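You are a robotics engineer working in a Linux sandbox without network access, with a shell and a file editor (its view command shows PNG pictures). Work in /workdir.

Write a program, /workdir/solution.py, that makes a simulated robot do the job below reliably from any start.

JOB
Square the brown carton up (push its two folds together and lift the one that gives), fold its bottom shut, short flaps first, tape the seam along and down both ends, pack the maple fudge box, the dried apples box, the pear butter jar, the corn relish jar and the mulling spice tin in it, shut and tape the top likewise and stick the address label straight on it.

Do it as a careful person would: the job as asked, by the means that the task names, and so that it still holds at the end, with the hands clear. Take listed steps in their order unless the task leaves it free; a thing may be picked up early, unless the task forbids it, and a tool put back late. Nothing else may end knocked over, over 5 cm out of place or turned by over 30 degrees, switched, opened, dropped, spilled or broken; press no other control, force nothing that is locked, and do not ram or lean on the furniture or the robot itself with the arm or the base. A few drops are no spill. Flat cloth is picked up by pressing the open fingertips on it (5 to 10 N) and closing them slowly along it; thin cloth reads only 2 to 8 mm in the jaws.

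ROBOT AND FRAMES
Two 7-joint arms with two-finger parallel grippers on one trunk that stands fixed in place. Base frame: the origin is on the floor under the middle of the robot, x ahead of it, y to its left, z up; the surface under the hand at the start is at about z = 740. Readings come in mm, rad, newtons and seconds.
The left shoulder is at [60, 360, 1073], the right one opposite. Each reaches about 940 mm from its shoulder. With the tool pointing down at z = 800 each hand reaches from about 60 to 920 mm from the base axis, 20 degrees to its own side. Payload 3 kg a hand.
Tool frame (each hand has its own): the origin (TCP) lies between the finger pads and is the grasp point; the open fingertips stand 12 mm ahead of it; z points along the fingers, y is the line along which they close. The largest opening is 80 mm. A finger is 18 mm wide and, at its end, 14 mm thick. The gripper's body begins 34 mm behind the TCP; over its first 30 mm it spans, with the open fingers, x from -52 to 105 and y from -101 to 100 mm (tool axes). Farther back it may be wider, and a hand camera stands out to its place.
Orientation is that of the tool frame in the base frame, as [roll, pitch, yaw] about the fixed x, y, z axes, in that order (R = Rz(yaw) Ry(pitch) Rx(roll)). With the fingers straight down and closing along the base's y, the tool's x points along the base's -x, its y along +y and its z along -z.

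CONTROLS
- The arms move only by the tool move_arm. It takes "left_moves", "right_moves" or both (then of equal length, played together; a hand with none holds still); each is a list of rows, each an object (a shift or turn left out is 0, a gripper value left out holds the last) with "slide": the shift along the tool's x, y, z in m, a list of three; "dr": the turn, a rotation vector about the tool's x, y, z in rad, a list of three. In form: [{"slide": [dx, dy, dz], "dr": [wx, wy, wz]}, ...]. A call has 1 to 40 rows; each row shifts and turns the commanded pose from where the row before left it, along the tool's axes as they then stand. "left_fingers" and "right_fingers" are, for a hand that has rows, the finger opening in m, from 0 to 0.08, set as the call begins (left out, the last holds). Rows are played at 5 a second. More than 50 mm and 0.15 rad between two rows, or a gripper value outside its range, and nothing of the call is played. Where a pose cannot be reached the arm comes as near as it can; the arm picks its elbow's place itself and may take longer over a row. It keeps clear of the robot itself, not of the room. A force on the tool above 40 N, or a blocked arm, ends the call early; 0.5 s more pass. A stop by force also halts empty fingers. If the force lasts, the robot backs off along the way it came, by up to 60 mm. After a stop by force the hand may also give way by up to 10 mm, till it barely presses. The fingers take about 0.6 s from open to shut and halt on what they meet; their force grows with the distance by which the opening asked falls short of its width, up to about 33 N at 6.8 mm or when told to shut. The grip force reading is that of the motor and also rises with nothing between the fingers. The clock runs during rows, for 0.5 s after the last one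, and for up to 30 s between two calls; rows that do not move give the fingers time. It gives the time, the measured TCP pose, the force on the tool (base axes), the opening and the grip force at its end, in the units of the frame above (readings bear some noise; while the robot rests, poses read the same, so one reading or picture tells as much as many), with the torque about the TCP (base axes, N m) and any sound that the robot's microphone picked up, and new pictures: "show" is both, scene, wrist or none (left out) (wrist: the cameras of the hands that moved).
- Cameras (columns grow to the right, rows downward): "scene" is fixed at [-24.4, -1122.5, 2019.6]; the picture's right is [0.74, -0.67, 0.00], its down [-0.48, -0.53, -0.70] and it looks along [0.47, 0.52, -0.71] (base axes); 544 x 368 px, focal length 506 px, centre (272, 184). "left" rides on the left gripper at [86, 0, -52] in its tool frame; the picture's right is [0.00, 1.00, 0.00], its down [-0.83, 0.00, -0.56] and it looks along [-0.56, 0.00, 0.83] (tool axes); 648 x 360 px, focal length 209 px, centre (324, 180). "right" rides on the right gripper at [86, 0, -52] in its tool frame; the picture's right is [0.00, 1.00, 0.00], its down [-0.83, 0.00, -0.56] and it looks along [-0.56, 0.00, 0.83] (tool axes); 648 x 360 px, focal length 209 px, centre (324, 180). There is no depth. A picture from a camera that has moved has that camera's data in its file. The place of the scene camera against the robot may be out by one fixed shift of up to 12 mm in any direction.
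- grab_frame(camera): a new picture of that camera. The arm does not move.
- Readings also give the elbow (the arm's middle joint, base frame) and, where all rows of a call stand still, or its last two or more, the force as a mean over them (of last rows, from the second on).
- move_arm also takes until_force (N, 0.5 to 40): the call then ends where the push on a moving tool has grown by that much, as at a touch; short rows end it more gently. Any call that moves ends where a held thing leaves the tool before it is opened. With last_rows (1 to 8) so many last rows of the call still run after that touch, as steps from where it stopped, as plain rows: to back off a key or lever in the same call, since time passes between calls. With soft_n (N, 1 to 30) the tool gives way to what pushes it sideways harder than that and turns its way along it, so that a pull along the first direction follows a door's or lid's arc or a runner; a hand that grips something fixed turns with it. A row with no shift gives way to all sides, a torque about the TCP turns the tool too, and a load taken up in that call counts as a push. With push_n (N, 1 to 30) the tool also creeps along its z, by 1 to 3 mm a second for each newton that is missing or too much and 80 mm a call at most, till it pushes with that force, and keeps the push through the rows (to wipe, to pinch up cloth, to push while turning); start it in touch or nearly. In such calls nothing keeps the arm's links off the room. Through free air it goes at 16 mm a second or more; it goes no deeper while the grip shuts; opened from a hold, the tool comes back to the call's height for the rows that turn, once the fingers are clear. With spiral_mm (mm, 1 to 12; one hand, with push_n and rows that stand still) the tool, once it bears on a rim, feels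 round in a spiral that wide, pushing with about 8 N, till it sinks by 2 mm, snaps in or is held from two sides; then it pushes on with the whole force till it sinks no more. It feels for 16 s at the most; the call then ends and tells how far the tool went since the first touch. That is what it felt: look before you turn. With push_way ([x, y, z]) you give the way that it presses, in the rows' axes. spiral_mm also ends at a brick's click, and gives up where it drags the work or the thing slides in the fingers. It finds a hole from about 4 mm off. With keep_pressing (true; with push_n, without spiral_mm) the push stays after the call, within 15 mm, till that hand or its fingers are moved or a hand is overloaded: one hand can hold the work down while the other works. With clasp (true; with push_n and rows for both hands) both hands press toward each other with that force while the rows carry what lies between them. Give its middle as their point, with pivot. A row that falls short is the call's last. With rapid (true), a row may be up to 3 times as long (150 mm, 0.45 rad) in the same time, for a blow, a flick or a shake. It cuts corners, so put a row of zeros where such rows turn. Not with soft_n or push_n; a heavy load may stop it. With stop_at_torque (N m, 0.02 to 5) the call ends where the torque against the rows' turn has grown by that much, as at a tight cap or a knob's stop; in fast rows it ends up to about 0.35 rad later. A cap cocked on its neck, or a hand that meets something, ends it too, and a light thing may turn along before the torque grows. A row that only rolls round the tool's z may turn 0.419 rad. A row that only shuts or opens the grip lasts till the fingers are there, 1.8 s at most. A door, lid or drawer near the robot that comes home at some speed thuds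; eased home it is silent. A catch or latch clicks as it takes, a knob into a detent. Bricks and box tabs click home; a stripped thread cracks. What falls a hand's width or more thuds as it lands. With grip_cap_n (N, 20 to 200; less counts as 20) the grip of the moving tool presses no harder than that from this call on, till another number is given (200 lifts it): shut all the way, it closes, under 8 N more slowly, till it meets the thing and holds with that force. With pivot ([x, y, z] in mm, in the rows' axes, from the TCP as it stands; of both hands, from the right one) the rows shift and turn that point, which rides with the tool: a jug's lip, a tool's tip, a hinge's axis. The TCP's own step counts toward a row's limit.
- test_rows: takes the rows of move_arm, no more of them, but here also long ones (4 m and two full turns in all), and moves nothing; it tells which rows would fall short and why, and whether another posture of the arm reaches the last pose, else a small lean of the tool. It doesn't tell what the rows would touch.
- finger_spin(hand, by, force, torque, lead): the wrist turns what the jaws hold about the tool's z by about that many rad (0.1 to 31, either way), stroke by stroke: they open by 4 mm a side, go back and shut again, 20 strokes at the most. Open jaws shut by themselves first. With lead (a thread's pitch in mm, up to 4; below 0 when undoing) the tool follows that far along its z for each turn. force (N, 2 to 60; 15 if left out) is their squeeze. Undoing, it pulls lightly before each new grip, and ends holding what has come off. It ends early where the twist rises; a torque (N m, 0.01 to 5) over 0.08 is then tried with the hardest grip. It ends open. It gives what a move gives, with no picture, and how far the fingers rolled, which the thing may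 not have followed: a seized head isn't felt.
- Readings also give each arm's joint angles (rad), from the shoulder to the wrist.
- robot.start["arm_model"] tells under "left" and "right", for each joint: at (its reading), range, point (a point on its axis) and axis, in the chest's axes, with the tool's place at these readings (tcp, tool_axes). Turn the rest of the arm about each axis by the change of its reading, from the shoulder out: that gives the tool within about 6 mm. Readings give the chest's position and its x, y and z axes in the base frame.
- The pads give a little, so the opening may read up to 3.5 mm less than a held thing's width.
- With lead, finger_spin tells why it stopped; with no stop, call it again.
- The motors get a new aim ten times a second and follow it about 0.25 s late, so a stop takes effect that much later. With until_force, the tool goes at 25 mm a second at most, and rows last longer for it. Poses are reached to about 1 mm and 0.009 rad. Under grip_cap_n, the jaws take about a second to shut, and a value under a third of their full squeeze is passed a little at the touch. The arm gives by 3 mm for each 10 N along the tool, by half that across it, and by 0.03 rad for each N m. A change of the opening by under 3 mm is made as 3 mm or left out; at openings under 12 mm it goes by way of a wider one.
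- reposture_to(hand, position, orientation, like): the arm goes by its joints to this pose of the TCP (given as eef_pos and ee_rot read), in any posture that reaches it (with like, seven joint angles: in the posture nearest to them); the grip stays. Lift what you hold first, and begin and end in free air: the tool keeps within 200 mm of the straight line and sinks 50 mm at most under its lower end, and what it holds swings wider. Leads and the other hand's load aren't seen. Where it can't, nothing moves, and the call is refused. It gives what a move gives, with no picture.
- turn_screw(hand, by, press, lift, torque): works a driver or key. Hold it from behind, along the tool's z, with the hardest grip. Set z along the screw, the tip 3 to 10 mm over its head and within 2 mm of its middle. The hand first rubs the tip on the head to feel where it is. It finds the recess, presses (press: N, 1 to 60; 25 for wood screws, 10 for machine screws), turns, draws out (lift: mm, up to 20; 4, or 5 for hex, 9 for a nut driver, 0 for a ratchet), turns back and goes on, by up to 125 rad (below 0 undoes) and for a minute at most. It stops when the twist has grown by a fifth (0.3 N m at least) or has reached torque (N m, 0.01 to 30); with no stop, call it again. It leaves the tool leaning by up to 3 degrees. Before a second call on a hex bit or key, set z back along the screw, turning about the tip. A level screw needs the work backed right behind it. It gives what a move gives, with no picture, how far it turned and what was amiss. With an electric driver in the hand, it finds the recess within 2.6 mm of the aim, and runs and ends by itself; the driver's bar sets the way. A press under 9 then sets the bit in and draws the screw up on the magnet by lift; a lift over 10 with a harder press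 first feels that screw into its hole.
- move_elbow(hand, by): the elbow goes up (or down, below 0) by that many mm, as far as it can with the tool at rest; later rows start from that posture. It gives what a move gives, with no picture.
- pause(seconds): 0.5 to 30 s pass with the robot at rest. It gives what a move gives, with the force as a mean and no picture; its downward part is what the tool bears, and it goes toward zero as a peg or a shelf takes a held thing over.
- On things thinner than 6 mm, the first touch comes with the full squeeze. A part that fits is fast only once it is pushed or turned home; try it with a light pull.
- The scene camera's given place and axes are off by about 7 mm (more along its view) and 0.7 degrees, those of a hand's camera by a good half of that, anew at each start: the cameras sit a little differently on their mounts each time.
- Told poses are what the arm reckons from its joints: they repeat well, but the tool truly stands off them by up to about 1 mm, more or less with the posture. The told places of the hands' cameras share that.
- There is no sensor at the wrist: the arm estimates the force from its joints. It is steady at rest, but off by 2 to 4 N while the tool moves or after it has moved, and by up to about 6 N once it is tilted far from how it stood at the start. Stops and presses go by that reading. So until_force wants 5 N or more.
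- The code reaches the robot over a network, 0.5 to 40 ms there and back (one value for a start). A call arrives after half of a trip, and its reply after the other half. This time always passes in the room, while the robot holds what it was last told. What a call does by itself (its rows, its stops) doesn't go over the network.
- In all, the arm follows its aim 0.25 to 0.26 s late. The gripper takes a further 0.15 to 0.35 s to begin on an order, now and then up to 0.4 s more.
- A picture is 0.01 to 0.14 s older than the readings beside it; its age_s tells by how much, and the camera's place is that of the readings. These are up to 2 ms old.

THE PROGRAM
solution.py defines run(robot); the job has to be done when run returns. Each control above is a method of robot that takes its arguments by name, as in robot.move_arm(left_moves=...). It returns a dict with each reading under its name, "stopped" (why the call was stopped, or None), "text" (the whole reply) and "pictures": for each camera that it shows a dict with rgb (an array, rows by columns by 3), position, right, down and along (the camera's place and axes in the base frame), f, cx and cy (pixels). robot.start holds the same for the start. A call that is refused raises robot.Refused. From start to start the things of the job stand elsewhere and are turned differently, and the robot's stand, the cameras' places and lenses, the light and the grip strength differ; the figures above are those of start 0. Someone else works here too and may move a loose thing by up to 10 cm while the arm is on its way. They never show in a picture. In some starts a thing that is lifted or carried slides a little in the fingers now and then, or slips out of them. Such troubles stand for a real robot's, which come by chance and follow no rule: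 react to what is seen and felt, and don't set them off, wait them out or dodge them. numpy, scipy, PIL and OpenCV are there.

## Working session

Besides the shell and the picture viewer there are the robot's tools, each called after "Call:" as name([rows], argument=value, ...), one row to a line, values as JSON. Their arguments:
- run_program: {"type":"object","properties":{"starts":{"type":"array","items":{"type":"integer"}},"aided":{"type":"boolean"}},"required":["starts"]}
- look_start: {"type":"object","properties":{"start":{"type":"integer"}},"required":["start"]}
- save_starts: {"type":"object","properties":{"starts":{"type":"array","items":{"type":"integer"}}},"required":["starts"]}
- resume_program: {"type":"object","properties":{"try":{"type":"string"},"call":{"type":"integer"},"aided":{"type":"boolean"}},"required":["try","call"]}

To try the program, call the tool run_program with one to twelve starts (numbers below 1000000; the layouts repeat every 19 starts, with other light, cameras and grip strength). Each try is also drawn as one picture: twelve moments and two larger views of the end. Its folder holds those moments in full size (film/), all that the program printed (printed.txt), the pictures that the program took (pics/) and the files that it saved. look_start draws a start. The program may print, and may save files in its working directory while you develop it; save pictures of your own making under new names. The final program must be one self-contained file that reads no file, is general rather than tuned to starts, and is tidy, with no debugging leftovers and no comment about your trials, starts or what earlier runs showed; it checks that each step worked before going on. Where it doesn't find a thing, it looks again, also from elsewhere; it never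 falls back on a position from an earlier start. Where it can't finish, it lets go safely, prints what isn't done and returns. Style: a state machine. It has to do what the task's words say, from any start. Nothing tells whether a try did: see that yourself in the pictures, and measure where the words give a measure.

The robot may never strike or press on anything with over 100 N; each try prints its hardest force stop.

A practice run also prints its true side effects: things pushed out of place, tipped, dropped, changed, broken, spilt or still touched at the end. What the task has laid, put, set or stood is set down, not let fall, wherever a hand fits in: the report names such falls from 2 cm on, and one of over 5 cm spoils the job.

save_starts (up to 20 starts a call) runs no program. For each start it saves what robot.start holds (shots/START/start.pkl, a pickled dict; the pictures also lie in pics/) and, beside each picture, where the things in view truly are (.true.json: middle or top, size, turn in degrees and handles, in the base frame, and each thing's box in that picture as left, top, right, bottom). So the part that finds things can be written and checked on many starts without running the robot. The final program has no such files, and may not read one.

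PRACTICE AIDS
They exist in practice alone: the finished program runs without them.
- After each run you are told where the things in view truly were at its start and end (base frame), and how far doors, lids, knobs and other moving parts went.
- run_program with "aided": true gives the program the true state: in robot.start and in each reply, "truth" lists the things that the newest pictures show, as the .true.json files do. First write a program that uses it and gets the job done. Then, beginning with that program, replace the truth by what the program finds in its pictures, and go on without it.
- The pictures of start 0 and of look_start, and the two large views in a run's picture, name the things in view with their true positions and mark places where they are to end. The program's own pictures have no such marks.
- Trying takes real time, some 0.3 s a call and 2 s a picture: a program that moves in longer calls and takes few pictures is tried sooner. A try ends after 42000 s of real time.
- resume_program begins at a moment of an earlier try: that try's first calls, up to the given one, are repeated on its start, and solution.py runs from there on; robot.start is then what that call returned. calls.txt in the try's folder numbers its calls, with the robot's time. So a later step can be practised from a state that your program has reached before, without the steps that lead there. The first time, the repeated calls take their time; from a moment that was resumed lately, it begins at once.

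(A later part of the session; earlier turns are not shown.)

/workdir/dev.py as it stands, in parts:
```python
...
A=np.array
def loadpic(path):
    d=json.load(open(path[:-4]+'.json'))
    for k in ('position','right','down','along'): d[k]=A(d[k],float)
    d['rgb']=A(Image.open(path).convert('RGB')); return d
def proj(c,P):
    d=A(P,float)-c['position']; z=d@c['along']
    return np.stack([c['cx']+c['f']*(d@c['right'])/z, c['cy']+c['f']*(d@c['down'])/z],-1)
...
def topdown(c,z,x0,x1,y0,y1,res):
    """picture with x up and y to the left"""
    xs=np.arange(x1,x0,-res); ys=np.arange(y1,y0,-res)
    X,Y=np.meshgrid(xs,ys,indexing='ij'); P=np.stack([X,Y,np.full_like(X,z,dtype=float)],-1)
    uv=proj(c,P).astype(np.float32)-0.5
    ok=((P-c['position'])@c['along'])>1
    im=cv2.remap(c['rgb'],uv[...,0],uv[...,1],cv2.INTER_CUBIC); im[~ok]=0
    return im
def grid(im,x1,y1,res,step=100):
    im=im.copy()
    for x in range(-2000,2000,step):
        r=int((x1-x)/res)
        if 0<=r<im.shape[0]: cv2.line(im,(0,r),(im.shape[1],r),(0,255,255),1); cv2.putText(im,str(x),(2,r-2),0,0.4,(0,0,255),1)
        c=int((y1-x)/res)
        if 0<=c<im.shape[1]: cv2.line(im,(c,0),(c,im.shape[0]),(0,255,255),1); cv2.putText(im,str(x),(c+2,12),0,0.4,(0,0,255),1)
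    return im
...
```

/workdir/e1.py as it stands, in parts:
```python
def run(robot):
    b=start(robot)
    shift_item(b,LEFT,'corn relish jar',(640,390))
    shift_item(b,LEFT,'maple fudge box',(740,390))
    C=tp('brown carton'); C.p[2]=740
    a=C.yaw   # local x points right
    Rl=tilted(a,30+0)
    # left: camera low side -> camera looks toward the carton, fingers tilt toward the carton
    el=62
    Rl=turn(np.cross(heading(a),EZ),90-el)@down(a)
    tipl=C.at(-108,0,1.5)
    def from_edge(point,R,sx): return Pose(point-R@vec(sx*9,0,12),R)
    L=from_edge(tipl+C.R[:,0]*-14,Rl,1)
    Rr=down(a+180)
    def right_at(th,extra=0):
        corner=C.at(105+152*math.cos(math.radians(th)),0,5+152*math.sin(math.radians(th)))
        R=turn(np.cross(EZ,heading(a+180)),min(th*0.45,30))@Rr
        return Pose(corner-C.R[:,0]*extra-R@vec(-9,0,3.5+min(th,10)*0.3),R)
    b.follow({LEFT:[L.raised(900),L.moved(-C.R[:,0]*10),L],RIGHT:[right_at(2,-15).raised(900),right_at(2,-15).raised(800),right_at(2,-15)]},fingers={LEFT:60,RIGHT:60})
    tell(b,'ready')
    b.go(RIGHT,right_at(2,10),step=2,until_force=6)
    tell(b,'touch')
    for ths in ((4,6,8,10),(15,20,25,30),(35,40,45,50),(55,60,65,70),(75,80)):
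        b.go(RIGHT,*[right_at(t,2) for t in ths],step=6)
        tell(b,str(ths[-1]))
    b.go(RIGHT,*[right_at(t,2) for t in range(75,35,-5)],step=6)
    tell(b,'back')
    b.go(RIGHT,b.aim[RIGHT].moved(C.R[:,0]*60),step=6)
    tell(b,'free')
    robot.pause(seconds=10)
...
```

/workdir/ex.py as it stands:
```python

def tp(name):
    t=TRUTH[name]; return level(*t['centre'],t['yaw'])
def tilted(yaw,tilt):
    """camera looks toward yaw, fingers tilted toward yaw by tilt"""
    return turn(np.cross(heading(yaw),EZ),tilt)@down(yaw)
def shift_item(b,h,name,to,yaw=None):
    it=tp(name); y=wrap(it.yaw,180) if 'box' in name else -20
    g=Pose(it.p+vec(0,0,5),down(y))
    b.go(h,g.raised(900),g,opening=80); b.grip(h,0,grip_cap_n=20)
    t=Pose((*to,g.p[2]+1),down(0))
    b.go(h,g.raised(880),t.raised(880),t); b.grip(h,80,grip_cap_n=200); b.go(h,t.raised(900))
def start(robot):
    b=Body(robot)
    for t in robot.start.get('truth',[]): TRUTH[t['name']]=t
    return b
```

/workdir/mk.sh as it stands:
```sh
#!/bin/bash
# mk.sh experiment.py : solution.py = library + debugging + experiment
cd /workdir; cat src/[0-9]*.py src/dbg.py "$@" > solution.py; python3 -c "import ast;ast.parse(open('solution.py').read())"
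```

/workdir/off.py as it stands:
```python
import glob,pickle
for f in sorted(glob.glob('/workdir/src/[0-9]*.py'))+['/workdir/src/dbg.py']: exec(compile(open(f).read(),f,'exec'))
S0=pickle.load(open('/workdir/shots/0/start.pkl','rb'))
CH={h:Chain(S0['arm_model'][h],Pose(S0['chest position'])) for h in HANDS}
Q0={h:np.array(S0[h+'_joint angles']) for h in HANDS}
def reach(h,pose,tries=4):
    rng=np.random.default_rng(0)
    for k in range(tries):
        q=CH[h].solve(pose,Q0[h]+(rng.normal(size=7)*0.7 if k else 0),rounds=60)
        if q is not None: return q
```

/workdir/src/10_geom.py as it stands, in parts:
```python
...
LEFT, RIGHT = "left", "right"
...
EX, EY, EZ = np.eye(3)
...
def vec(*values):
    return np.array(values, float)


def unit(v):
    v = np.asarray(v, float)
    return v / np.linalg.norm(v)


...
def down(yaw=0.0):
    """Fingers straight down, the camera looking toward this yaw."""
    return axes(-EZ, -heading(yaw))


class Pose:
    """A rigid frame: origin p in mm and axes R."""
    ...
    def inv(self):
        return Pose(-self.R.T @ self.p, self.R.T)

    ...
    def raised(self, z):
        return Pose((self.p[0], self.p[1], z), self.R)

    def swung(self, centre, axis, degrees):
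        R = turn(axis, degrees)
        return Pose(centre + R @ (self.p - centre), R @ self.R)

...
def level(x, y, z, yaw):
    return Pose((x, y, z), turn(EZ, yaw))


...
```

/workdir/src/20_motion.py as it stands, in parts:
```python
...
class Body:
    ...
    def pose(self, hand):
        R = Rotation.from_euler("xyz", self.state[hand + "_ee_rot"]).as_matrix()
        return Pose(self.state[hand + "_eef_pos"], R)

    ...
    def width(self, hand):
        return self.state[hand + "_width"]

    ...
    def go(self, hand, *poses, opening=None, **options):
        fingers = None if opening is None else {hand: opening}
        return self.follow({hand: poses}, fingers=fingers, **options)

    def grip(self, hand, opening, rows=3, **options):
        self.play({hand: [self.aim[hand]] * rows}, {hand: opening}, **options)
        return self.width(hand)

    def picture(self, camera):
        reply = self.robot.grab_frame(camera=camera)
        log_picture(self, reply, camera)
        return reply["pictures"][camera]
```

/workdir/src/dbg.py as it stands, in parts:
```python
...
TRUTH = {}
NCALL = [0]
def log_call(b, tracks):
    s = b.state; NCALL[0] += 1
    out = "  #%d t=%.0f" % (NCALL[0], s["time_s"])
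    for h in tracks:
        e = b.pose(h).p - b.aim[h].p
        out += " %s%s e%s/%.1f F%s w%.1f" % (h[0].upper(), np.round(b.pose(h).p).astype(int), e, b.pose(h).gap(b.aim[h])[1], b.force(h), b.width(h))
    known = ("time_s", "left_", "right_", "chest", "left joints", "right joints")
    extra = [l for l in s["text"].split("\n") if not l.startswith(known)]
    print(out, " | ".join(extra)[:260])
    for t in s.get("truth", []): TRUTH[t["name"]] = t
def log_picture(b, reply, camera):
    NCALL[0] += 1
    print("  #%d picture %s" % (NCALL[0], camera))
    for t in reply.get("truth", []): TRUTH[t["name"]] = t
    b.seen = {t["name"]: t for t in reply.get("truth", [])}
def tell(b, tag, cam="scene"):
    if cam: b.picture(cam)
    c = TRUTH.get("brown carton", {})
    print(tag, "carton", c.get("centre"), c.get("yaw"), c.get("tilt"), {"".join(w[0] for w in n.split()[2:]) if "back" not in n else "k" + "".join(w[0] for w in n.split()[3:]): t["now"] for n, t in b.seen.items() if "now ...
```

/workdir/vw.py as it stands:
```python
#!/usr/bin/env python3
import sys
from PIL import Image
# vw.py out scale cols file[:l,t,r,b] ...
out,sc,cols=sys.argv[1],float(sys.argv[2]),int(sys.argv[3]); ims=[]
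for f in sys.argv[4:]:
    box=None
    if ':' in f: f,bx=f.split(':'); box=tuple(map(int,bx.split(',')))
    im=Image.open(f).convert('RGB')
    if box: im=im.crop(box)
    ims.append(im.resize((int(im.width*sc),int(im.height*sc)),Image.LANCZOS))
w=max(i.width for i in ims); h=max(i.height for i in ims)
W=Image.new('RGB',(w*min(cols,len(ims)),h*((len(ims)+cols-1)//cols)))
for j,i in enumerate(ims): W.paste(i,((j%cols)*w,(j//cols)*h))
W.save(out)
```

Call:
run_program(starts=[17], aided=true)

```text
start 17: the program ran to its end; ended at 73 s after 30 calls; force stops 2, the hardest at 69 N; side effects: none; picture: runs/006_start17/film.png
truly, at the start (base frame, mm): brown carton middle [726.0, -178.0, 742.0], turned -98.0 degrees; maple fudge box middle [774.0, 85.0, 758.0], turned -73.0 degrees; brown carton inside top [677.0, -171.0, 818.0], turned -98.0 degrees; dried apples box middle [811.0, 252.0, 762.0], turned 46.0 degrees; pear butter jar middle [875.0, -26.0, 763.0], turned -108.0 degrees; corn relish jar middle [679.0, 27.0, 763.0], turned -169.0 degrees; mulling spice tin middle [652.0, 203.0, 760.0], turned 61.0 degrees; address label middle [885.0, 80.0, 815.0], turned -90.0 degrees; brown carton back bottom flap middle [612.0, -314.0, 751.0], turned to 0.0 degrees (shut 90.0, open 0.0); brown carton right bottom flap middle [612.0, -344.0, 744.0], turned to -0.0 degrees (shut 90.0, open 0.0); brown carton back wall middle [705.0, -327.0, 751.0], turned to 178.0 degrees (shut 90.0, open 0.0); brown carton right wall middle [701.0, -357.0, 744.0], turned to 2.0 degrees (shut 90.0, open 0.0); brown carton front bottom flap middle [633.0, -165.0, 742.0], turned to 0.0 degrees (shut 90.0, open 0.0); brown carton left bottom flap middle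 [641.0, -136.0, 748.0], turned to 0.0 degrees (shut 90.0, open 0.0); brown carton left wall middle [730.0, -149.0, 748.0], turned to 2.0 degrees (shut 90.0, open 0.0); brown carton back top flap middle [798.0, -340.0, 751.0], turned to 0.0 degrees (shut 90.0, open 0.0)
truly, at the end (base frame, mm): brown carton middle [727.0, -177.0, 742.0], turned -98.0 degrees; maple fudge box middle [774.0, 85.0, 758.0], turned -73.0 degrees; brown carton inside top [678.0, -170.0, 818.0], turned -98.0 degrees; dried apples box middle [811.0, 252.0, 762.0], turned 46.0 degrees; pear butter jar middle [875.0, -26.0, 763.0], turned -108.0 degrees; corn relish jar middle [640.0, 390.0, 763.0], turned -149.0 degrees; mulling spice tin middle [652.0, 203.0, 760.0], turned 61.0 degrees; address label middle [886.0, 80.0, 815.0], turned -90.0 degrees; brown carton left wall middle [731.0, -148.0, 748.0], turned to 2.0 degrees (shut 90.0, open 0.0); brown carton left bottom flap middle [642.0, -135.0, 748.0], turned to 0.0 degrees (shut 90.0, open 0.0); brown carton left top flap middle [820.0, -161.0, 748.0], turned to 0.0 degrees (shut 90.0, open 0.0); brown carton right wall middle [701.0, -356.0, 744.0], turned to 2.0 degrees (shut 90.0, open 0.0); brown carton front bottom flap middle [634.0, -164.0, 742.0], turned to 0.0 degrees (shut 90.0, open 0.0); brown carton front top flap middle [819.0, -191.0, 742.0], turned to 0.0 degrees (shut 90.0, open 0.0); brown carton back wall middle [705.0, -326.0, 751.0], turned to 178.0 degrees (shut 90.0, open 0.0); brown carton right top flap middle [790.0, -368.0, 744.0], turned to 0.0 degrees (shut 90.0, open 0.0)
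truly, parts that move: brown carton back bottom flap turns from 90 (shut) to 0 (open) degrees: 0 at the start, 0 to 0 on the way, 0 at the end; brown carton right bottom flap turns from 90 (shut) to 0 (open) degrees: -0 at the start, -0 to -0 on the way, 0 at the end; brown carton back wall turns from 90 (shut) to 0 (open) degrees: 178 at the start, 178 to 178 on the way, 178 at the end; brown carton right wall turns from 90 (shut) to 0 (open) degrees: 2 at the start, 2 to 2 on the way, 2 at the end; brown carton front bottom flap turns from 90 (shut) to 0 (open) degrees: 0 at the start, 0 to 0 on the way, 0 at the end; brown carton left bottom flap turns from 90 (shut) to 0 (open) degrees: 0 at the start, 0 to 0 on the way, 0 at the end; brown carton left wall turns from 90 (shut) to 0 (open) degrees: 2 at the start, 2 to 2 on the way, 2 at the end; brown carton back top flap turns from 90 (shut) to 0 (open) degrees: 0 at the start, 0 to 0 on the way, 0 at the end
 0.0, 'ftf': 0.0}
  #13 t=42 R[ 691 -433  761] e[ 0.6 -1.9  6.3]/0.2 F[-2.3  1.3  0.9] w59.9 stops so far: 2, the hardest at 69 N | stopped in row 32 (right hand): the force on the tool changed by as much as was asked; the commanded pose now lies on the row's line, as far along as the tool got
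  #14 picture scene
touch carton [726.0, -178.0, 745.0] -98.0 2 {'lw': 2.0, 'kw': 178.0, 'rtf': 0.0, 'lbf': 0.0, 'ltf': 0.0, 'ktf': 0.0, 'kbf': 0.0, 'fbf': 0.0}
  #15 t=44 R[ 689 -438  778] e[-0.6 -0.9 -0.2]/0.4 F[0.2 0.3 0.4] w59.9 stops so far: 2, the hardest at 69 N
  #16 picture scene
10 carton [727.0, -177.0, 742.0] -98.0 0 {'lw': 2.0, 'kw': 178.0, 'rtf': 0.0, 'rbf': 0.0, 'lbf': 0.0, 'ltf': 0.0, 'ktf': 0.0, 'kbf': 0.0}
  #17 t=47 R[ 692 -418  829] e[-0.3 -0.2 -0.2]/0.2 F[-0.9 -0.6  0.4] w59.9 stops so far: 2, the hardest at 69 N
  #18 picture scene
30 carton [727.0, -177.0, 742.0] -98.0 0 {'lw': 2.0, 'rw': 2.0, 'kw': 178.0, 'lbf': 0.0, 'ltf': 0.0, 'rtf': 0.0, 'rbf': 0.0, 'ktf': 0.0}
  #19 t=50 R[ 696 -383  870] e[-1.2 -0.4 -0.6]/0.4 F[ 2.5  0.  -0.7] w59.9 stops so far: 2, the hardest at 69 N
  #20 picture scene
50 carton [727.0, -177.0, 742.0] -98.0 0 {'lw': 2.0, 'rw': 2.0, 'kw': 178.0, 'lbf': 0.0, 'ltf': 0.0, 'rbf': 0.0, 'rtf': 0.0, 'kbf': 0.0}
  #21 t=53 R[ 702 -337  897] e[-1.5 -0.7 -0.8]/0.2 F[ 0.4 -2.1  0.1] w59.9 stops so far: 2, the hardest at 69 N
  #22 picture scene
70 carton [727.0, -177.0, 742.0] -98.0 0 {'lw': 2.0, 'lbf': 0.0, 'ltf': 0.0, 'kw': 178.0, 'rw': 2.0, 'fbf': 0.0, 'ftf': 0.0, 'kbf': 0.0}
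  #23 t=55 R[ 706 -311  904] e[-0.9 -0.6 -0.8]/0.2 F[ 0.   0.7 -0.6] w59.9 stops so far: 2, the hardest at 69 N
  #24 picture scene
80 carton [727.0, -177.0, 742.0] -98.0 0 {'lw': 2.0, 'lbf': 0.0, 'ltf': 0.0, 'kw': 178.0, 'fbf': 0.0, 'ftf': 0.0, 'rw': 2.0, 'kbf': 0.0}
  #25 t=60 R[ 694 -402  851] e[-0.5 -0.2 -0.4]/0.4 F[-0.1  0.2  1.2] w59.9 stops so far: 2, the hardest at 69 N
  #26 picture scene
back carton [727.0, -177.0, 742.0] -98.0 0 {'lw': 2.0, 'rw': 2.0, 'kw': 178.0, 'lbf': 0.0, 'ltf': 0.0, 'rbf': 0.0, 'rtf': 0.0, 'kbf': 0.0}
  #27 t=63 R[ 686 -461  851] e[-0.2 -0.1 -1. ]/0.4 F[ 0.6  0.5 -0.6] w59.9 stops so far: 2, the hardest at 69 N
  #28 picture scene
free carton [727.0, -177.0, 742.0] -98.0 0 {'lw': 2.0, 'lbf': 0.0, 'ltf': 0.0, 'rw': 2.0, 'fbf': 0.0, 'ftf': 0.0, 'kw': 178.0, 'rtf': 0.0}
  #29 picture scene
free carton [727.0, -177.0, 742.0] -98.0 0 {'lw': 2.0, 'lbf': 0.0, 'ltf': 0.0, 'rw': 2.0, 'fbf': 0.0, 'ftf': 0.0, 'kw': 178.0, 'rtf': 0.0}
```

```bash
cd /workdir; head -18 runs/006*/printed.txt | cut -c1-330; P=runs/006_start17/pics; ./vw.py v/a.png 1.3 2 $(ls $P/*scene.png | sed -n '2,3p')
```

```text
  #1 t=4 L[679  28 768] e[ 0.2  0.8 -0.2]/0.1 F[0.2 0.7 0.4] w79.9 
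  #2 t=6 L[679  28 768] e[ 0.2  0.8 -0.1]/0.2 F[0.1 1.  0.8] w47.4 
  #3 t=11 L[640 390 770] e[0.1 0.4 0.5]/0.4 F[0.4 0.3 0.4] w47.4 
  #4 t=13 L[640 390 769] e[0.  0.1 0.3]/0.2 F[-0.2  0.3  1. ] w79.9 
  #5 t=14 L[639 390 900] e[-0.8 -0.1  0.3]/0.2 F[0.3 1.4 1.6] w79.9 
  #6 t=18 L[775  84 806] e[ 0.9 -1.2 43.2]/1.4 F[0.6 0.8 1.3] w79.9 stops so far: 1, the hardest at 69 N | stopped in row 18 (left hand): the force on the tool passed its limit at 69 N (the readings are from after the stop); the commanded pose is now the measured one
  #7 t=23 L[775  84 806] e[-0.2  0.6 -0.1]/0.2 F[1.  1.1 1.1] w0.0 stops so far: 1, the hardest at 69 N
  #8 t=27 L[740 390 765] e[0.2 0.4 0.6]/0.4 F[ 0.5 -0.3  1.9] w0.0 stops so far: 1, the hardest at 69 N
  #9 t=29 L[740 390 763] e[ 0.1  0.5 -0.6]/0.5 F[0.3 0.2 1.1] w79.9 stops so far: 1, the hardest at 69 N
  #10 t=30 L[740 390 899] e[ 0.4  0.4 -0.9]/0.4 F[0.3 0.8 1.2] w79.9 stops so far: 1, the hardest at 69 N
  #11 t=36 L[744 -51 776] e[ 1.   8.7 19.9]/0.5 F[ 1.6 -1.4  2.6] w59.9 R[ 687 -456  812] e[ 0.1 -0.2 57. ]/0.3 F[-2.4 -0.1 -0.8] w59.9 stops so far: 2, the hardest at 69 N | stopped in row 23 (left hand): the force on the tool passed its limit at 66 N (the readings are from after the stop); the commanded pose is now the measure
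  #12 picture scene
ready carton [726.0, -178.0, 742.0] -98.0 0 {'lw': 2.0, 'lbf': 0.0, 'ltf': 0.0, 'kw': 178.0, 'rtf': -0.0, 'rbf': -0.0, 'fbf': 0.0, 'ftf': 0.0}
  #13 t=42 R[ 691 -433  761] e[ 0.6 -1.9  6.3]/0.2 F[-2.3  1.3  0.9] w59.9 stops so far: 2, the hardest at 69 N | stopped in row 32 (right hand): the force on the tool changed by as much as was asked; the commanded pose now lies on the row's line, as far along as the tool got
  #14 picture scene
touch carton [726.0, -178.0, 745.0] -98.0 2 {'lw': 2.0, 'kw': 178.0, 'rtf': 0.0, 'lbf': 0.0, 'ltf': 0.0, 'ktf': 0.0, 'kbf': 0.0, 'fbf': 0.0}
  #15 t=44 R[ 689 -438  778] e[-0.6 -0.9 -0.2]/0.4 F[0.2 0.3 0.4] w59.9 stops so far: 2, the hardest at 69 N
  #16 picture scene
```

View /workdir/v/a.png

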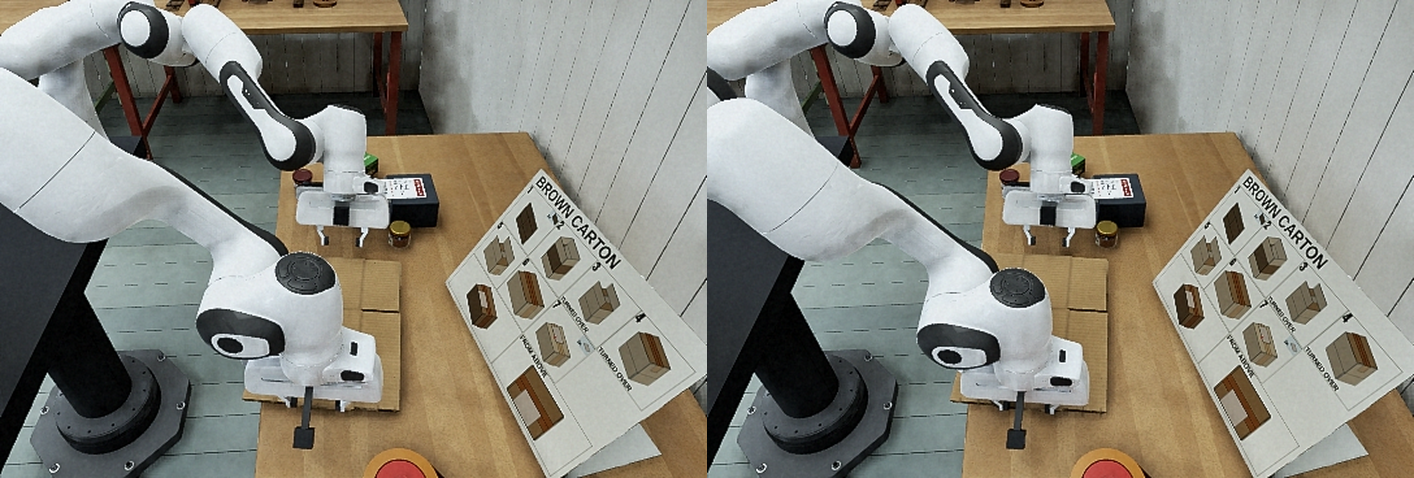

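```bash
cd /workdir; python3 - <<'EOF'
s=open('src/dbg.py').read()
s=s.replace('print(out, " | ".join(extra)[:260])','''extra = " | ".join(l for l in extra if not l.startswith("stops so far"))[:230]
    log(out, extra)
    if extra and "as much as was asked" not in extra: print(out, extra)''')
s=s.replace('print("  #%d picture %s" % (NCALL[0], camera))','log("  #%d picture %s" % (NCALL[0], camera))')
s=s.replace('NCALL = [0]','''NCALL = [0]
def log(*a):
    with open("log.txt", "a") as f: print(*a, file=f)
def say(*a):
    log(*a); print(*a)''')
s=s[:s.index('def tell')]+'''def short(n):
    w = n.split()[2:]
    return ("k" if w[0] == "back" else w[0][0]) + w[1][0]
def tell(b, tag, *cams):
    seen = {}
    for cam in cams or ("scene",):
        b.picture(cam); seen.update(b.seen)
    c = seen.get("brown carton", {})
    say("#%d" % NCALL[0], tag, [int(v) for v in c.get("centre", [])], c.get("yaw"), c.get("tilt"), " ".join(sorted("%s=%d" % (short(n), t["now"]) for n, t in seen.items() if "now" in t)))
'''
open('src/dbg.py','w').write(s)
s=open('e1.py').read()
s=s.replace("""    shift_item(b,LEFT,'corn relish jar',(640,390))
    shift_item(b,LEFT,'maple fudge box',(740,390))
""","""    shift_item(b,LEFT,'corn relish jar',(600,370))
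    shift_item(b,LEFT,'maple fudge box',(690,370))
    shift_item(b,LEFT,'dried apples box',(790,370))
""")
s=s.replace("""    tell(b,'ready')
    b.go(RIGHT,right_at(2,10),step=2,until_force=6)
""","""    tell(b,'ready')
    b.go(RIGHT,right_at(2,3),step=3)
""")
open('e1.py','w').write(s)
EOF
./mk.sh ex.py e1.py; python3 - <<'EOF'
from dev import *
out=[]
for i in range(19):
    p=loadpic(f'shots/{i}/pics/000_left.png'); t=topdown(p,740,480,800,100,600,2.5)
    out.append(grid(t,800,600,2.5,50)); cv2.putText(out[-1],str(i),(90,70),0,.8,(255,0,0),2)
out.append(out[0]*0)
Image.fromarray(np.vstack([np.hstack(out[k*5:k*5+5]) for k in range(4)])).resize((1500,768)).save('v/a.png')
EOF
```

```text
(no output)
```

View /workdir/v/a.png

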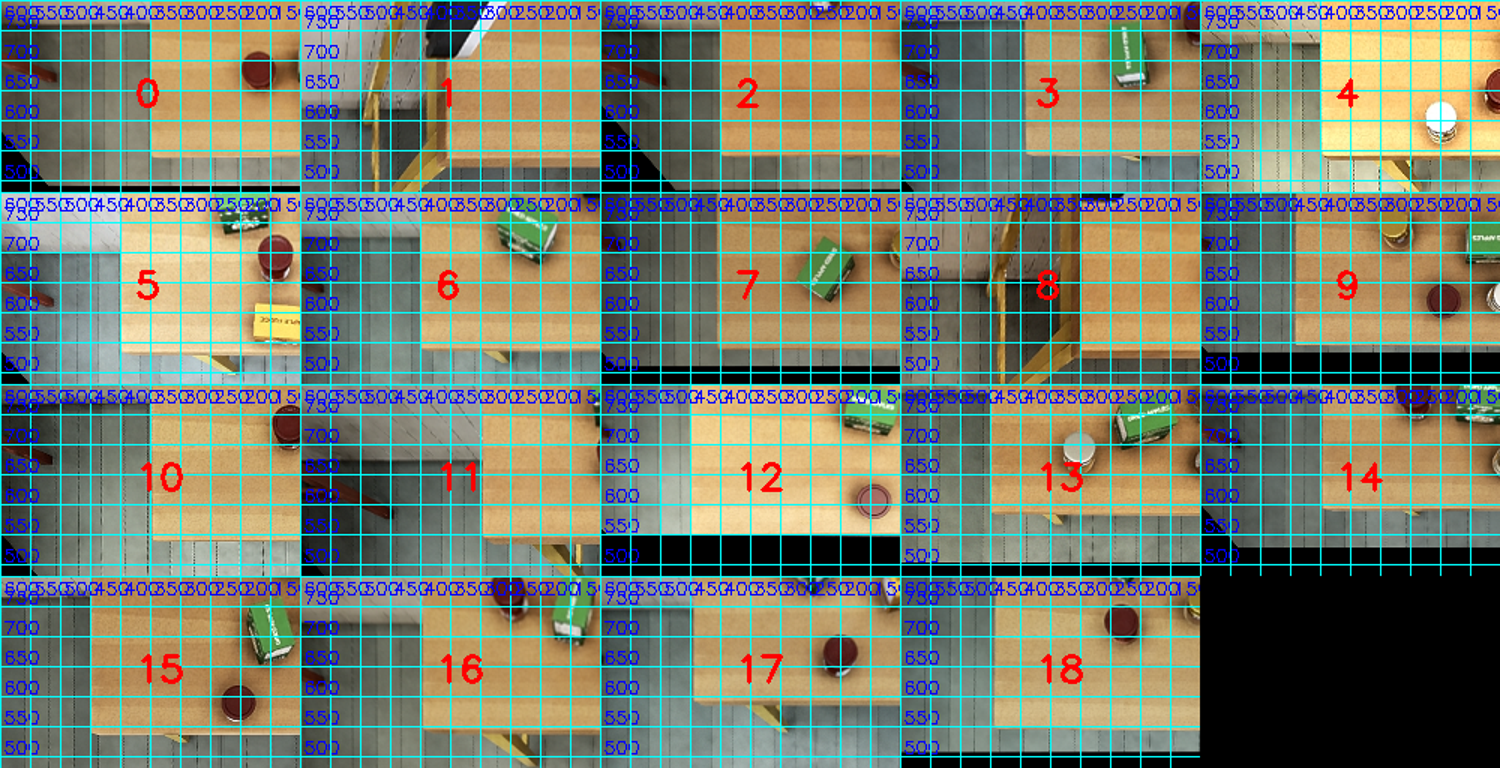

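Call:
run_program(starts=[9], aided=true)

```text
start 9: the program ran to its end; ended at 83 s after 35 calls; force stops 0; side effects: none; picture: runs/007_start9/film.png
truly, at the start (base frame, mm): brown carton middle [727.0, -182.0, 742.0], turned -106.0 degrees; maple fudge box middle [707.0, 4.0, 758.0], turned 53.0 degrees; brown carton inside top [680.0, -169.0, 818.0], turned -106.0 degrees; dried apples box middle [704.0, 121.0, 762.0], turned 91.0 degrees; pear butter jar middle [726.0, 271.0, 763.0], turned 123.0 degrees; corn relish jar middle [620.0, 98.0, 763.0], turned -109.0 degrees; mulling spice tin middle [610.0, 195.0, 760.0], turned 166.0 degrees; address label middle [881.0, 99.0, 815.0], turned -112.0 degrees; brown carton back bottom flap middle [596.0, -301.0, 751.0], turned to 0.0 degrees (shut 90.0, open 0.0); brown carton back wall middle [687.0, -327.0, 751.0], turned to 178.0 degrees (shut 90.0, open 0.0); brown carton front bottom flap middle [637.0, -157.0, 742.0], turned to 0.0 degrees (shut 90.0, open 0.0); brown carton back top flap middle [777.0, -352.0, 751.0], turned to 0.0 degrees (shut 90.0, open 0.0); brown carton left bottom flap middle [649.0, -129.0, 748.0], turned to 0.0 degrees (shut 90.0, open 0.0); brown carton left wall middle [735.0, -153.0, 748.0], turned to 2.0 degrees (shut 90.0, open 0.0); label feeder middle [905.0, 89.0, 777.0], turned -112.0 degrees; brown carton front top flap middle [818.0, -208.0, 742.0], turned to 0.0 degrees (shut 90.0, open 0.0)
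truly, at the end (base frame, mm): brown carton middle [728.0, -181.0, 742.0], turned -106.0 degrees; maple fudge box middle [690.0, 370.0, 758.0], turned 0.0 degrees; brown carton inside top [680.0, -167.0, 818.0], turned -106.0 degrees; dried apples box middle [790.0, 370.0, 762.0], turned 180.0 degrees; pear butter jar middle [726.0, 271.0, 763.0], turned 123.0 degrees; corn relish jar middle [601.0, 371.0, 763.0], turned -89.0 degrees; mulling spice tin middle [610.0, 195.0, 760.0], turned 166.0 degrees; address label middle [881.0, 99.0, 815.0], turned -112.0 degrees; brown carton left wall middle [736.0, -152.0, 748.0], turned to 2.0 degrees (shut 90.0, open 0.0); brown carton left bottom flap middle [650.0, -127.0, 748.0], turned to 0.0 degrees (shut 90.0, open 0.0); brown carton left top flap middle [823.0, -177.0, 748.0], turned to 0.0 degrees (shut 90.0, open 0.0); brown carton right wall middle [678.0, -354.0, 744.0], turned to 2.0 degrees (shut 90.0, open 0.0); brown carton front bottom flap middle [638.0, -155.0, 742.0], turned to 0.0 degrees (shut 90.0, open 0.0); brown carton front top flap middle [818.0, -207.0, 742.0], turned to 0.0 degrees (shut 90.0, open 0.0); brown carton back wall middle [687.0, -325.0, 751.0], turned to 178.0 degrees (shut 90.0, open 0.0); brown carton right bottom flap middle [592.0, -329.0, 744.0], turned to -0.0 degrees (shut 90.0, open 0.0)
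truly, parts that move: brown carton back bottom flap turns from 90 (shut) to 0 (open) degrees: 0 at the start, 0 to 0 on the way, 0 at the end; brown carton back wall turns from 90 (shut) to 0 (open) degrees: 178 at the start, 178 to 178 on the way, 178 at the end; brown carton front bottom flap turns from 90 (shut) to 0 (open) degrees: 0 at the start, 0 to 0 on the way, 0 at the end; brown carton back top flap turns from 90 (shut) to 0 (open) degrees: 0 at the start, 0 to 0 on the way, 0 at the end; brown carton left bottom flap turns from 90 (shut) to 0 (open) degrees: 0 at the start, 0 to 0 on the way, 0 at the end; brown carton left wall turns from 90 (shut) to 0 (open) degrees: 2 at the start, 2 to 2 on the way, 2 at the end; brown carton front top flap turns from 90 (shut) to 0 (open) degrees: 0 at the start, 0 to 0 on the way, 0 at the end; brown carton left top flap turns from 90 (shut) to 0 (open) degrees: 0 at the start, 0 to 0 on the way, 0 at the end
  #16 t=48 L[762 -58 775] e[ 1.7  9.2 18.6]/0.1 F[ 1.3 -0.7 -1.2] w60.0 R[ 650 -452  801] e[ 0.3  0.1 46.1]/0.2 F[-0.5 -0.2  0.8] w60.0 left hand out of reach, approached as far as the arm can: row 24 (row 24: the arm is stretched; short by 19.0 mm and 0.0 rad)
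#17 ready [727, -182, 742] -106.0 0 fb=0 ft=0 kb=0 kt=0 kw=178 lb=0 lt=0 lw=2
#19 touch [728, -182, 742] -106.0 0 fb=0 ft=0 kb=0 kt=0 kw=178 lb=0 lt=0 lw=2
#21 10 [728, -181, 742] -106.0 0 fb=0 ft=0 kb=0 kt=0 kw=178 lb=0 lt=0 lw=2
#23 30 [728, -181, 742] -106.0 0 fb=0 ft=0 kb=0 kt=0 kw=178 lb=0 lt=0 lw=2
#25 50 [728, -181, 742] -106.0 0 fb=0 ft=0 kb=0 kt=0 kw=178 lb=0 lt=0 lw=2
#27 70 [728, -181, 742] -106.0 0 fb=0 ft=0 kb=0 kt=0 kw=178 lb=0 lt=0 lw=2
#29 80 [728, -181, 742] -106.0 0 fb=0 ft=0 kb=0 kt=0 kw=178 lb=0 lt=0 lw=2
#31 back [728, -181, 742] -106.0 0 fb=0 ft=0 kb=0 kt=0 kw=178 lb=0 lt=0 lw=2
#33 free [728, -181, 742] -106.0 0 fb=0 ft=0 kb=0 kw=178 lb=0 lt=0 lw=2
#34 free [728, -181, 742] -106.0 0 fb=0 ft=0 kb=0 kw=178 lb=0 lt=0 lw=2
```

```bash
cd /workdir; python3 - <<'EOF'
from dev import *
P='runs/003_start0/pics/'
g=A([833,-622.]); a=np.radians(18); u=A([np.cos(a),np.sin(a)]); v=A([-u[1],u[0]])
def view(c,z,res=0.42):
    U,V=np.meshgrid(np.arange(-165,170,res),np.arange(75,-75,-res))
    Q=np.stack([g[0]+U*u[0]+V*v[0],g[1]+U*u[1]+V*v[1],np.full_like(U,z)],-1)
    uv=proj(c,Q).astype(np.float32)-.5
    im=cv2.remap(c['rgb'],uv[...,0],uv[...,1],cv2.INTER_CUBIC)
    for k in range(-160,170,20):
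        x=int((k+165)/res); cv2.line(im,(x,0),(x,999),(0,255,255),1); cv2.putText(im,str(k),(x,12),0,.35,(0,0,255))
    for k in range(-60,70,20):
        y=int((75-k)/res); cv2.line(im,(0,y),(999,y),(0,255,255),1); cv2.putText(im,str(k),(0,y),0,.35,(0,0,255))
    return im
cs=[loadpic(P+f) for f in ('012_right.png','035_right.png','024_right.png')]
Image.fromarray(np.vstack([np.hstack([view(c,z) for z in (793,742)]) for c in cs])).save('v/a.png')
EOF
```

```text
(no output)
```

View /workdir/v/a.png

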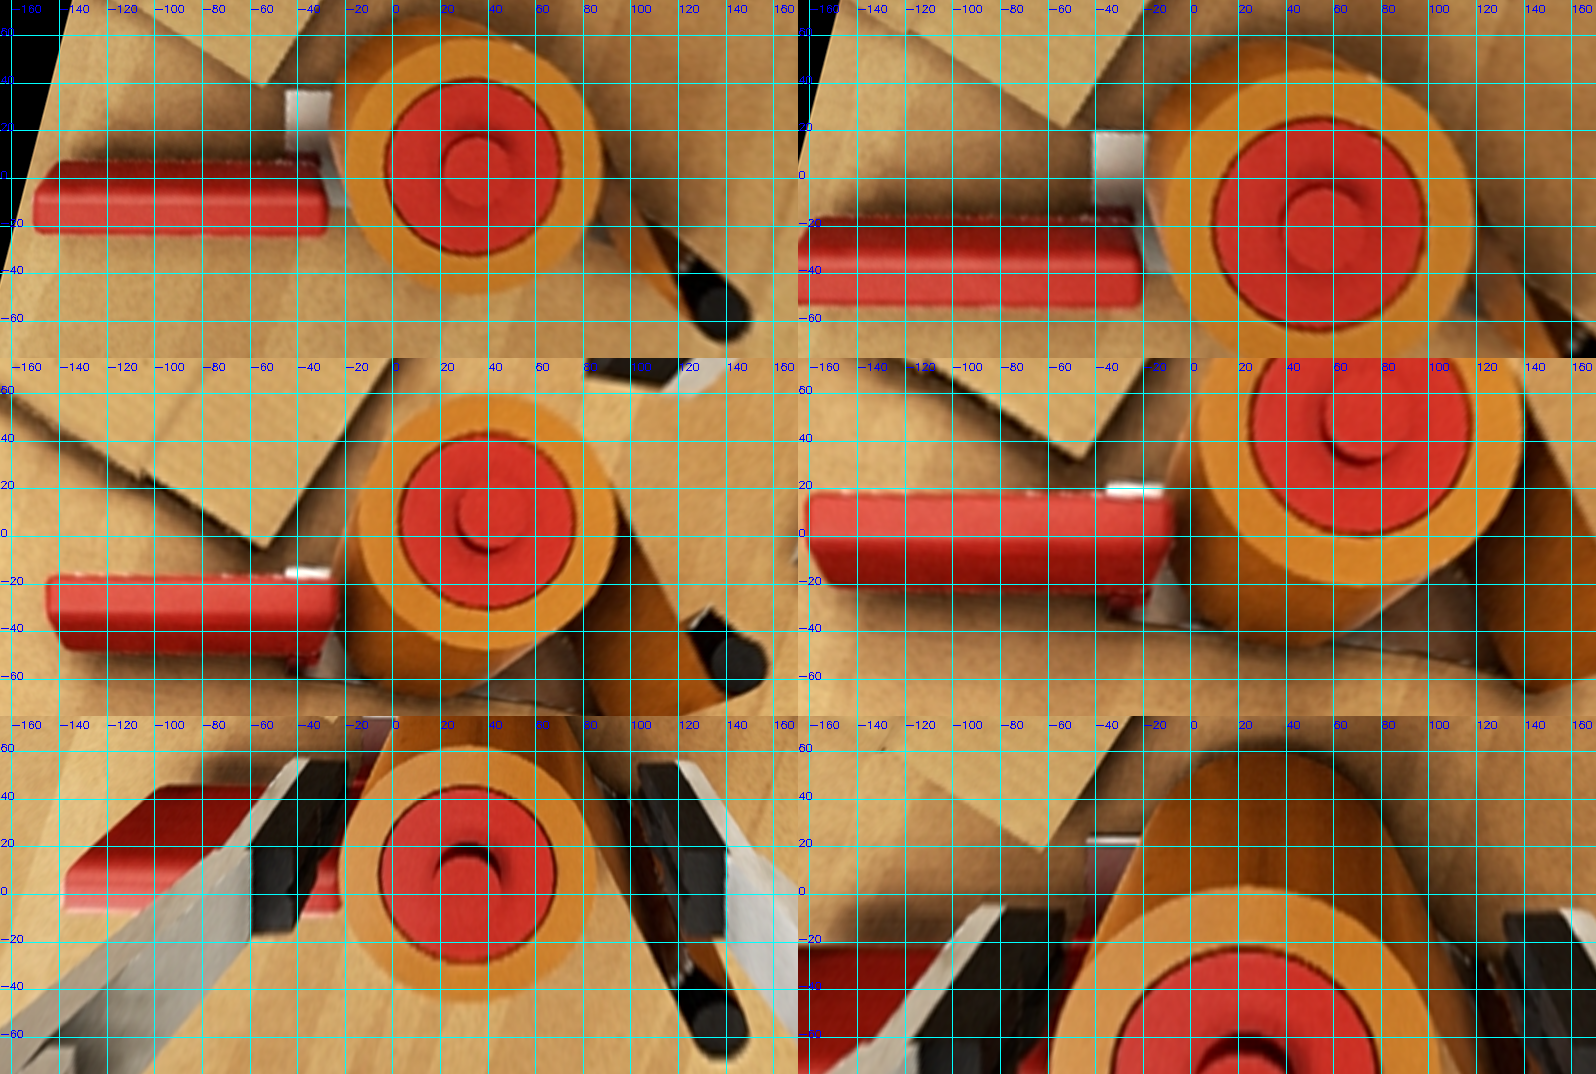

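```bash
cd /workdir; cat >> ex.py <<'EOF'
CAMR=np.column_stack([[0,1,0],unit([-.827,0,-.563]),unit([-.563,0,.827])])
def lookat(cam,target,dn):
    al=unit(vec(*target)-cam); dn=vec(*dn); dn=unit(dn-al*(dn@al)); rt=np.cross(dn,al)
    R=np.column_stack([rt,dn,al])@CAMR.T
    return Pose(vec(*cam)-R@vec(86,0,-52),R)
ROLLER=vec(235,-35,0)
GRIP=Pose((48,0,0),down(0))
def gun_at(c,s,lean):
    s=unit(s); u=-EZ*math.cos(math.radians(lean))-s*math.sin(math.radians(lean)); w=np.cross(EZ,s)
    R=np.column_stack([u,np.cross(w,u),w])
    return Pose(vec(*c)-R@ROLLER,R)@GRIP
def gun_pose():
    t=TRUTH['red tape gun']; return level(*t['handles'][0],t['yaw'])
def show_gun(b,cam):
    b.picture(cam); t=b.seen.get('red tape gun')
    say('#%d gun'%NCALL[0],t and (t['centre'],t['yaw'],t['tilt'],t['handles']), t and (b.pose(RIGHT).inv()@vec(*t['centre']),b.pose(RIGHT).inv()@vec(*t['handles'][0])),b.width(RIGHT),[n for n in b.seen if 'tape' in n])
EOF
cat > e1.py <<'EOF'
def run(robot):
    b=start(robot)
    b.go(RIGHT,Pose((650,-600,1000),down(0)),opening=55); b.picture(RIGHT)
    G=gun_pose(); g=G@GRIP; say(G.p,G.yaw)
    b.go(RIGHT,g.raised(880),g.raised(820)); b.go(RIGHT,g,step=15); b.grip(RIGHT,0)
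    b.go(RIGHT,g.raised(790),step=4); b.go(RIGHT,g.raised(850),step=8); show_gun(b,RIGHT)
    p1=Pose((650,-520,1000),down(0))
    b.go(RIGHT,p1,step=12,swing=3); show_gun(b,RIGHT)
    p2=p1.swung(p1.p,EX,90); b.go(RIGHT,p2,swing=4); show_gun(b,RIGHT)
    s=-EX
    b.go(RIGHT,gun_at((680,-400,880),s,20),gun_at((680,0,850),s,20),swing=4,step=20); show_gun(b,RIGHT)
    b.go(LEFT,lookat((640,260,960),(680,0,800),(0,0,-1)),lookat((660,170,900),(680,0,850),(0,0,-1)),opening=80); show_gun(b,LEFT)
    b.go(RIGHT,gun_at((680,0,770),s,20)); show_gun(b,LEFT)
EOF
./mk.sh ex.py e1.py; python3 - <<'EOF'
exec(open('/workdir/off.py').read()); exec(open('/workdir/ex.py').read())
for p in (lookat((640,260,960),(680,0,800),(0,0,-1)),lookat((660,170,900),(680,0,850),(0,0,-1)),lookat((660,170,900),(680,0,850),(0,0,1)),lookat((640,170,900),(660,0,800),(0,0,1))):
    print(p.p,p.R[:,2],reach(LEFT,p))
EOF
```

```text
[648.6 204.3 876.8] [ 0.2 -1.   0.1] [-0.2  0.7  0.2  1.9  1.6  1.5  0.5]
[668.9  94.5 834.2] [ 0.1 -0.9  0.3] [-0.2  1.1  0.4  1.7  1.6  1.5  0.4]
[671.6  71.2 914.5] [ 0.1 -0.6 -0.8] [-0.2  0.6  0.6  1.9  0.6  0.5 -1.7]
[651.7  70.7 890. ] [ 0.1 -0.4 -0.9] [-0.   0.5  0.5  2.   0.3  0.5 -1.4]
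```

```bash
cd /workdir; python3 - <<'EOF'
s=open('e1.py').read()
s=s.replace("lookat((640,260,960),(680,0,800),(0,0,-1)),lookat((660,170,900),(680,0,850),(0,0,-1))","lookat((640,260,960),(660,0,800),(0,0,1)),lookat((650,190,860),(650,0,780),(0,0,1))")
s=s.replace("gun_at((680,0,850),s,20)","gun_at((680,0,820),s,20)")
open('e1.py','w').write(s)
EOF
./mk.sh ex.py e1.py
```

```text
(no output)
```

Call:
resume_program(try="007_start9", call=15, aided=true)

```text
start 9: the program ran to its end; ended at 76 s after 18 calls; force stops 0; side effects: parcel gun is still touched; picture: runs/008_start9/film.png
truly, at the start (base frame, mm): brown carton middle [727.0, -182.0, 742.0], turned -106.0 degrees; maple fudge box middle [707.0, 4.0, 758.0], turned 53.0 degrees; brown carton inside top [680.0, -169.0, 818.0], turned -106.0 degrees; dried apples box middle [704.0, 121.0, 762.0], turned 91.0 degrees; pear butter jar middle [726.0, 271.0, 763.0], turned 123.0 degrees; corn relish jar middle [620.0, 98.0, 763.0], turned -109.0 degrees; mulling spice tin middle [610.0, 195.0, 760.0], turned 166.0 degrees; address label middle [881.0, 99.0, 815.0], turned -112.0 degrees; brown carton back bottom flap middle [596.0, -301.0, 751.0], turned to 0.0 degrees (shut 90.0, open 0.0); brown carton back wall middle [687.0, -327.0, 751.0], turned to 178.0 degrees (shut 90.0, open 0.0); brown carton front bottom flap middle [637.0, -157.0, 742.0], turned to 0.0 degrees (shut 90.0, open 0.0); brown carton back top flap middle [777.0, -352.0, 751.0], turned to 0.0 degrees (shut 90.0, open 0.0); brown carton left bottom flap middle [649.0, -129.0, 748.0], turned to 0.0 degrees (shut 90.0, open 0.0); brown carton left wall middle [735.0, -153.0, 748.0], turned to 2.0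 degrees (shut 90.0, open 0.0); label feeder middle [905.0, 89.0, 777.0], turned -112.0 degrees; brown carton front top flap middle [818.0, -208.0, 742.0], turned to 0.0 degrees (shut 90.0, open 0.0)
truly, at the end (base frame, mm): brown carton middle [727.0, -182.0, 742.0], turned -106.0 degrees; brown carton inside top [680.0, -169.0, 818.0], turned -106.0 degrees; mulling spice tin middle [610.0, 195.0, 760.0], turned 166.0 degrees; address label middle [881.0, 99.0, 815.0], turned -112.0 degrees; red tape gun middle [680.0, 0.0, 919.0], turned -1.0 degrees; brown carton left bottom flap middle [649.0, -129.0, 748.0], turned to 0.0 degrees (shut 90.0, open 0.0); brown carton front bottom flap middle [637.0, -157.0, 742.0], turned to 0.0 degrees (shut 90.0, open 0.0); label feeder middle [905.0, 89.0, 777.0], turned -112.0 degrees; brown carton left wall middle [735.0, -153.0, 748.0], turned to 2.0 degrees (shut 90.0, open 0.0); brown carton left top flap middle [822.0, -178.0, 748.0], turned to 0.0 degrees (shut 90.0, open 0.0); brown carton front top flap middle [818.0, -208.0, 742.0], turned to 0.0 degrees (shut 90.0, open 0.0); brown carton back bottom flap middle [596.0, -301.0, 751.0], turned to 0.0 degrees (shut 90.0, open 0.0); brown carton back wall middle [687.0, -327.0, 751.0], turned to 178.0 degrees (shut 90.0, open 0.0); brown carton back top flap middle [777.0, -352.0, 751.0], turned to 0.0 degrees (shut 90.0, open 0.0)
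truly, parts that move: brown carton back bottom flap turns from 90 (shut) to 0 (open) degrees: 0 at the start, 0 to 0 on the way, 0 at the end; brown carton back wall turns from 90 (shut) to 0 (open) degrees: 178 at the start, 178 to 178 on the way, 178 at the end; brown carton front bottom flap turns from 90 (shut) to 0 (open) degrees: 0 at the start, 0 to 0 on the way, 0 at the end; brown carton back top flap turns from 90 (shut) to 0 (open) degrees: 0 at the start, 0 to 0 on the way, 0 at the end; brown carton left bottom flap turns from 90 (shut) to 0 (open) degrees: 0 at the start, 0 to 0 on the way, 0 at the end; brown carton left wall turns from 90 (shut) to 0 (open) degrees: 2 at the start, 2 to 2 on the way, 2 at the end; brown carton front top flap turns from 90 (shut) to 0 (open) degrees: 0 at the start, 0 to 0 on the way, 0 at the end; brown carton left top flap turns from 90 (shut) to 0 (open) degrees: 0 at the start, 0 to 0 on the way, 0 at the end
[ 684. -625.  769.] 21.0
#8 gun ([765.0, -576.0, 850.0], 21.0, 0, [[684.0, -625.0, 850.0]]) (array([-46.3,  16.6,  -0.5]), array([46.9,  0.2, -0.1])) 21.9 ['red tape gun']
#10 gun ([696.0, -503.0, 1000.0], 0.0, 0, [[602.0, -521.0, 1000.0]]) (array([-46.7,  17.5,  -0.3]), array([47.3, -0.7, -0.2])) 21.9 ['red tape gun']
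#12 gun ([696.0, -521.0, 1018.0], 0.0, 90, [[602.0, -520.0, 1000.0]]) (array([-46.3,  17.6,  -0.6]), array([47.7, -0.2,  0.6])) 21.9 ['red tape gun']
#14 gun ([680.0, -1.0, 970.0], -1.0, 90, [[632.0, -1.0, 1051.0]]) (array([-45.6,  17.2,   0.1]), array([47. ,  0.2, -0.1])) 21.9 ['red tape gun']
#16 gun ([680.0, -1.0, 969.0], -1.0, 90, [[632.0, 0.0, 1051.0]]) (array([-46.5,  17.7,  -0.3]), array([46.9,  0.5,  0.5])) 21.9 ['red tape gun']
#18 gun ([680.0, 0.0, 919.0], -1.0, 90, [[632.0, 0.0, 1001.0]]) (array([-46.6,  17.7,   0.3]), array([46.8,  0.5,  0.2])) 21.9 ['red tape gun']
```

```bash
cd /workdir; P=runs/008_start9/pics; ./vw.py v/a.png 1.4 2 $(ls $P/*left.png | tail -2) $(ls $P/*right.png | tail -1) runs/008_start9/film/11*; cat runs/008_start9/calls.txt | tail -3
```

```text
31 75.4 s grab_frame
32 76.4 s move_arm
33 76.4 s grab_frame
```

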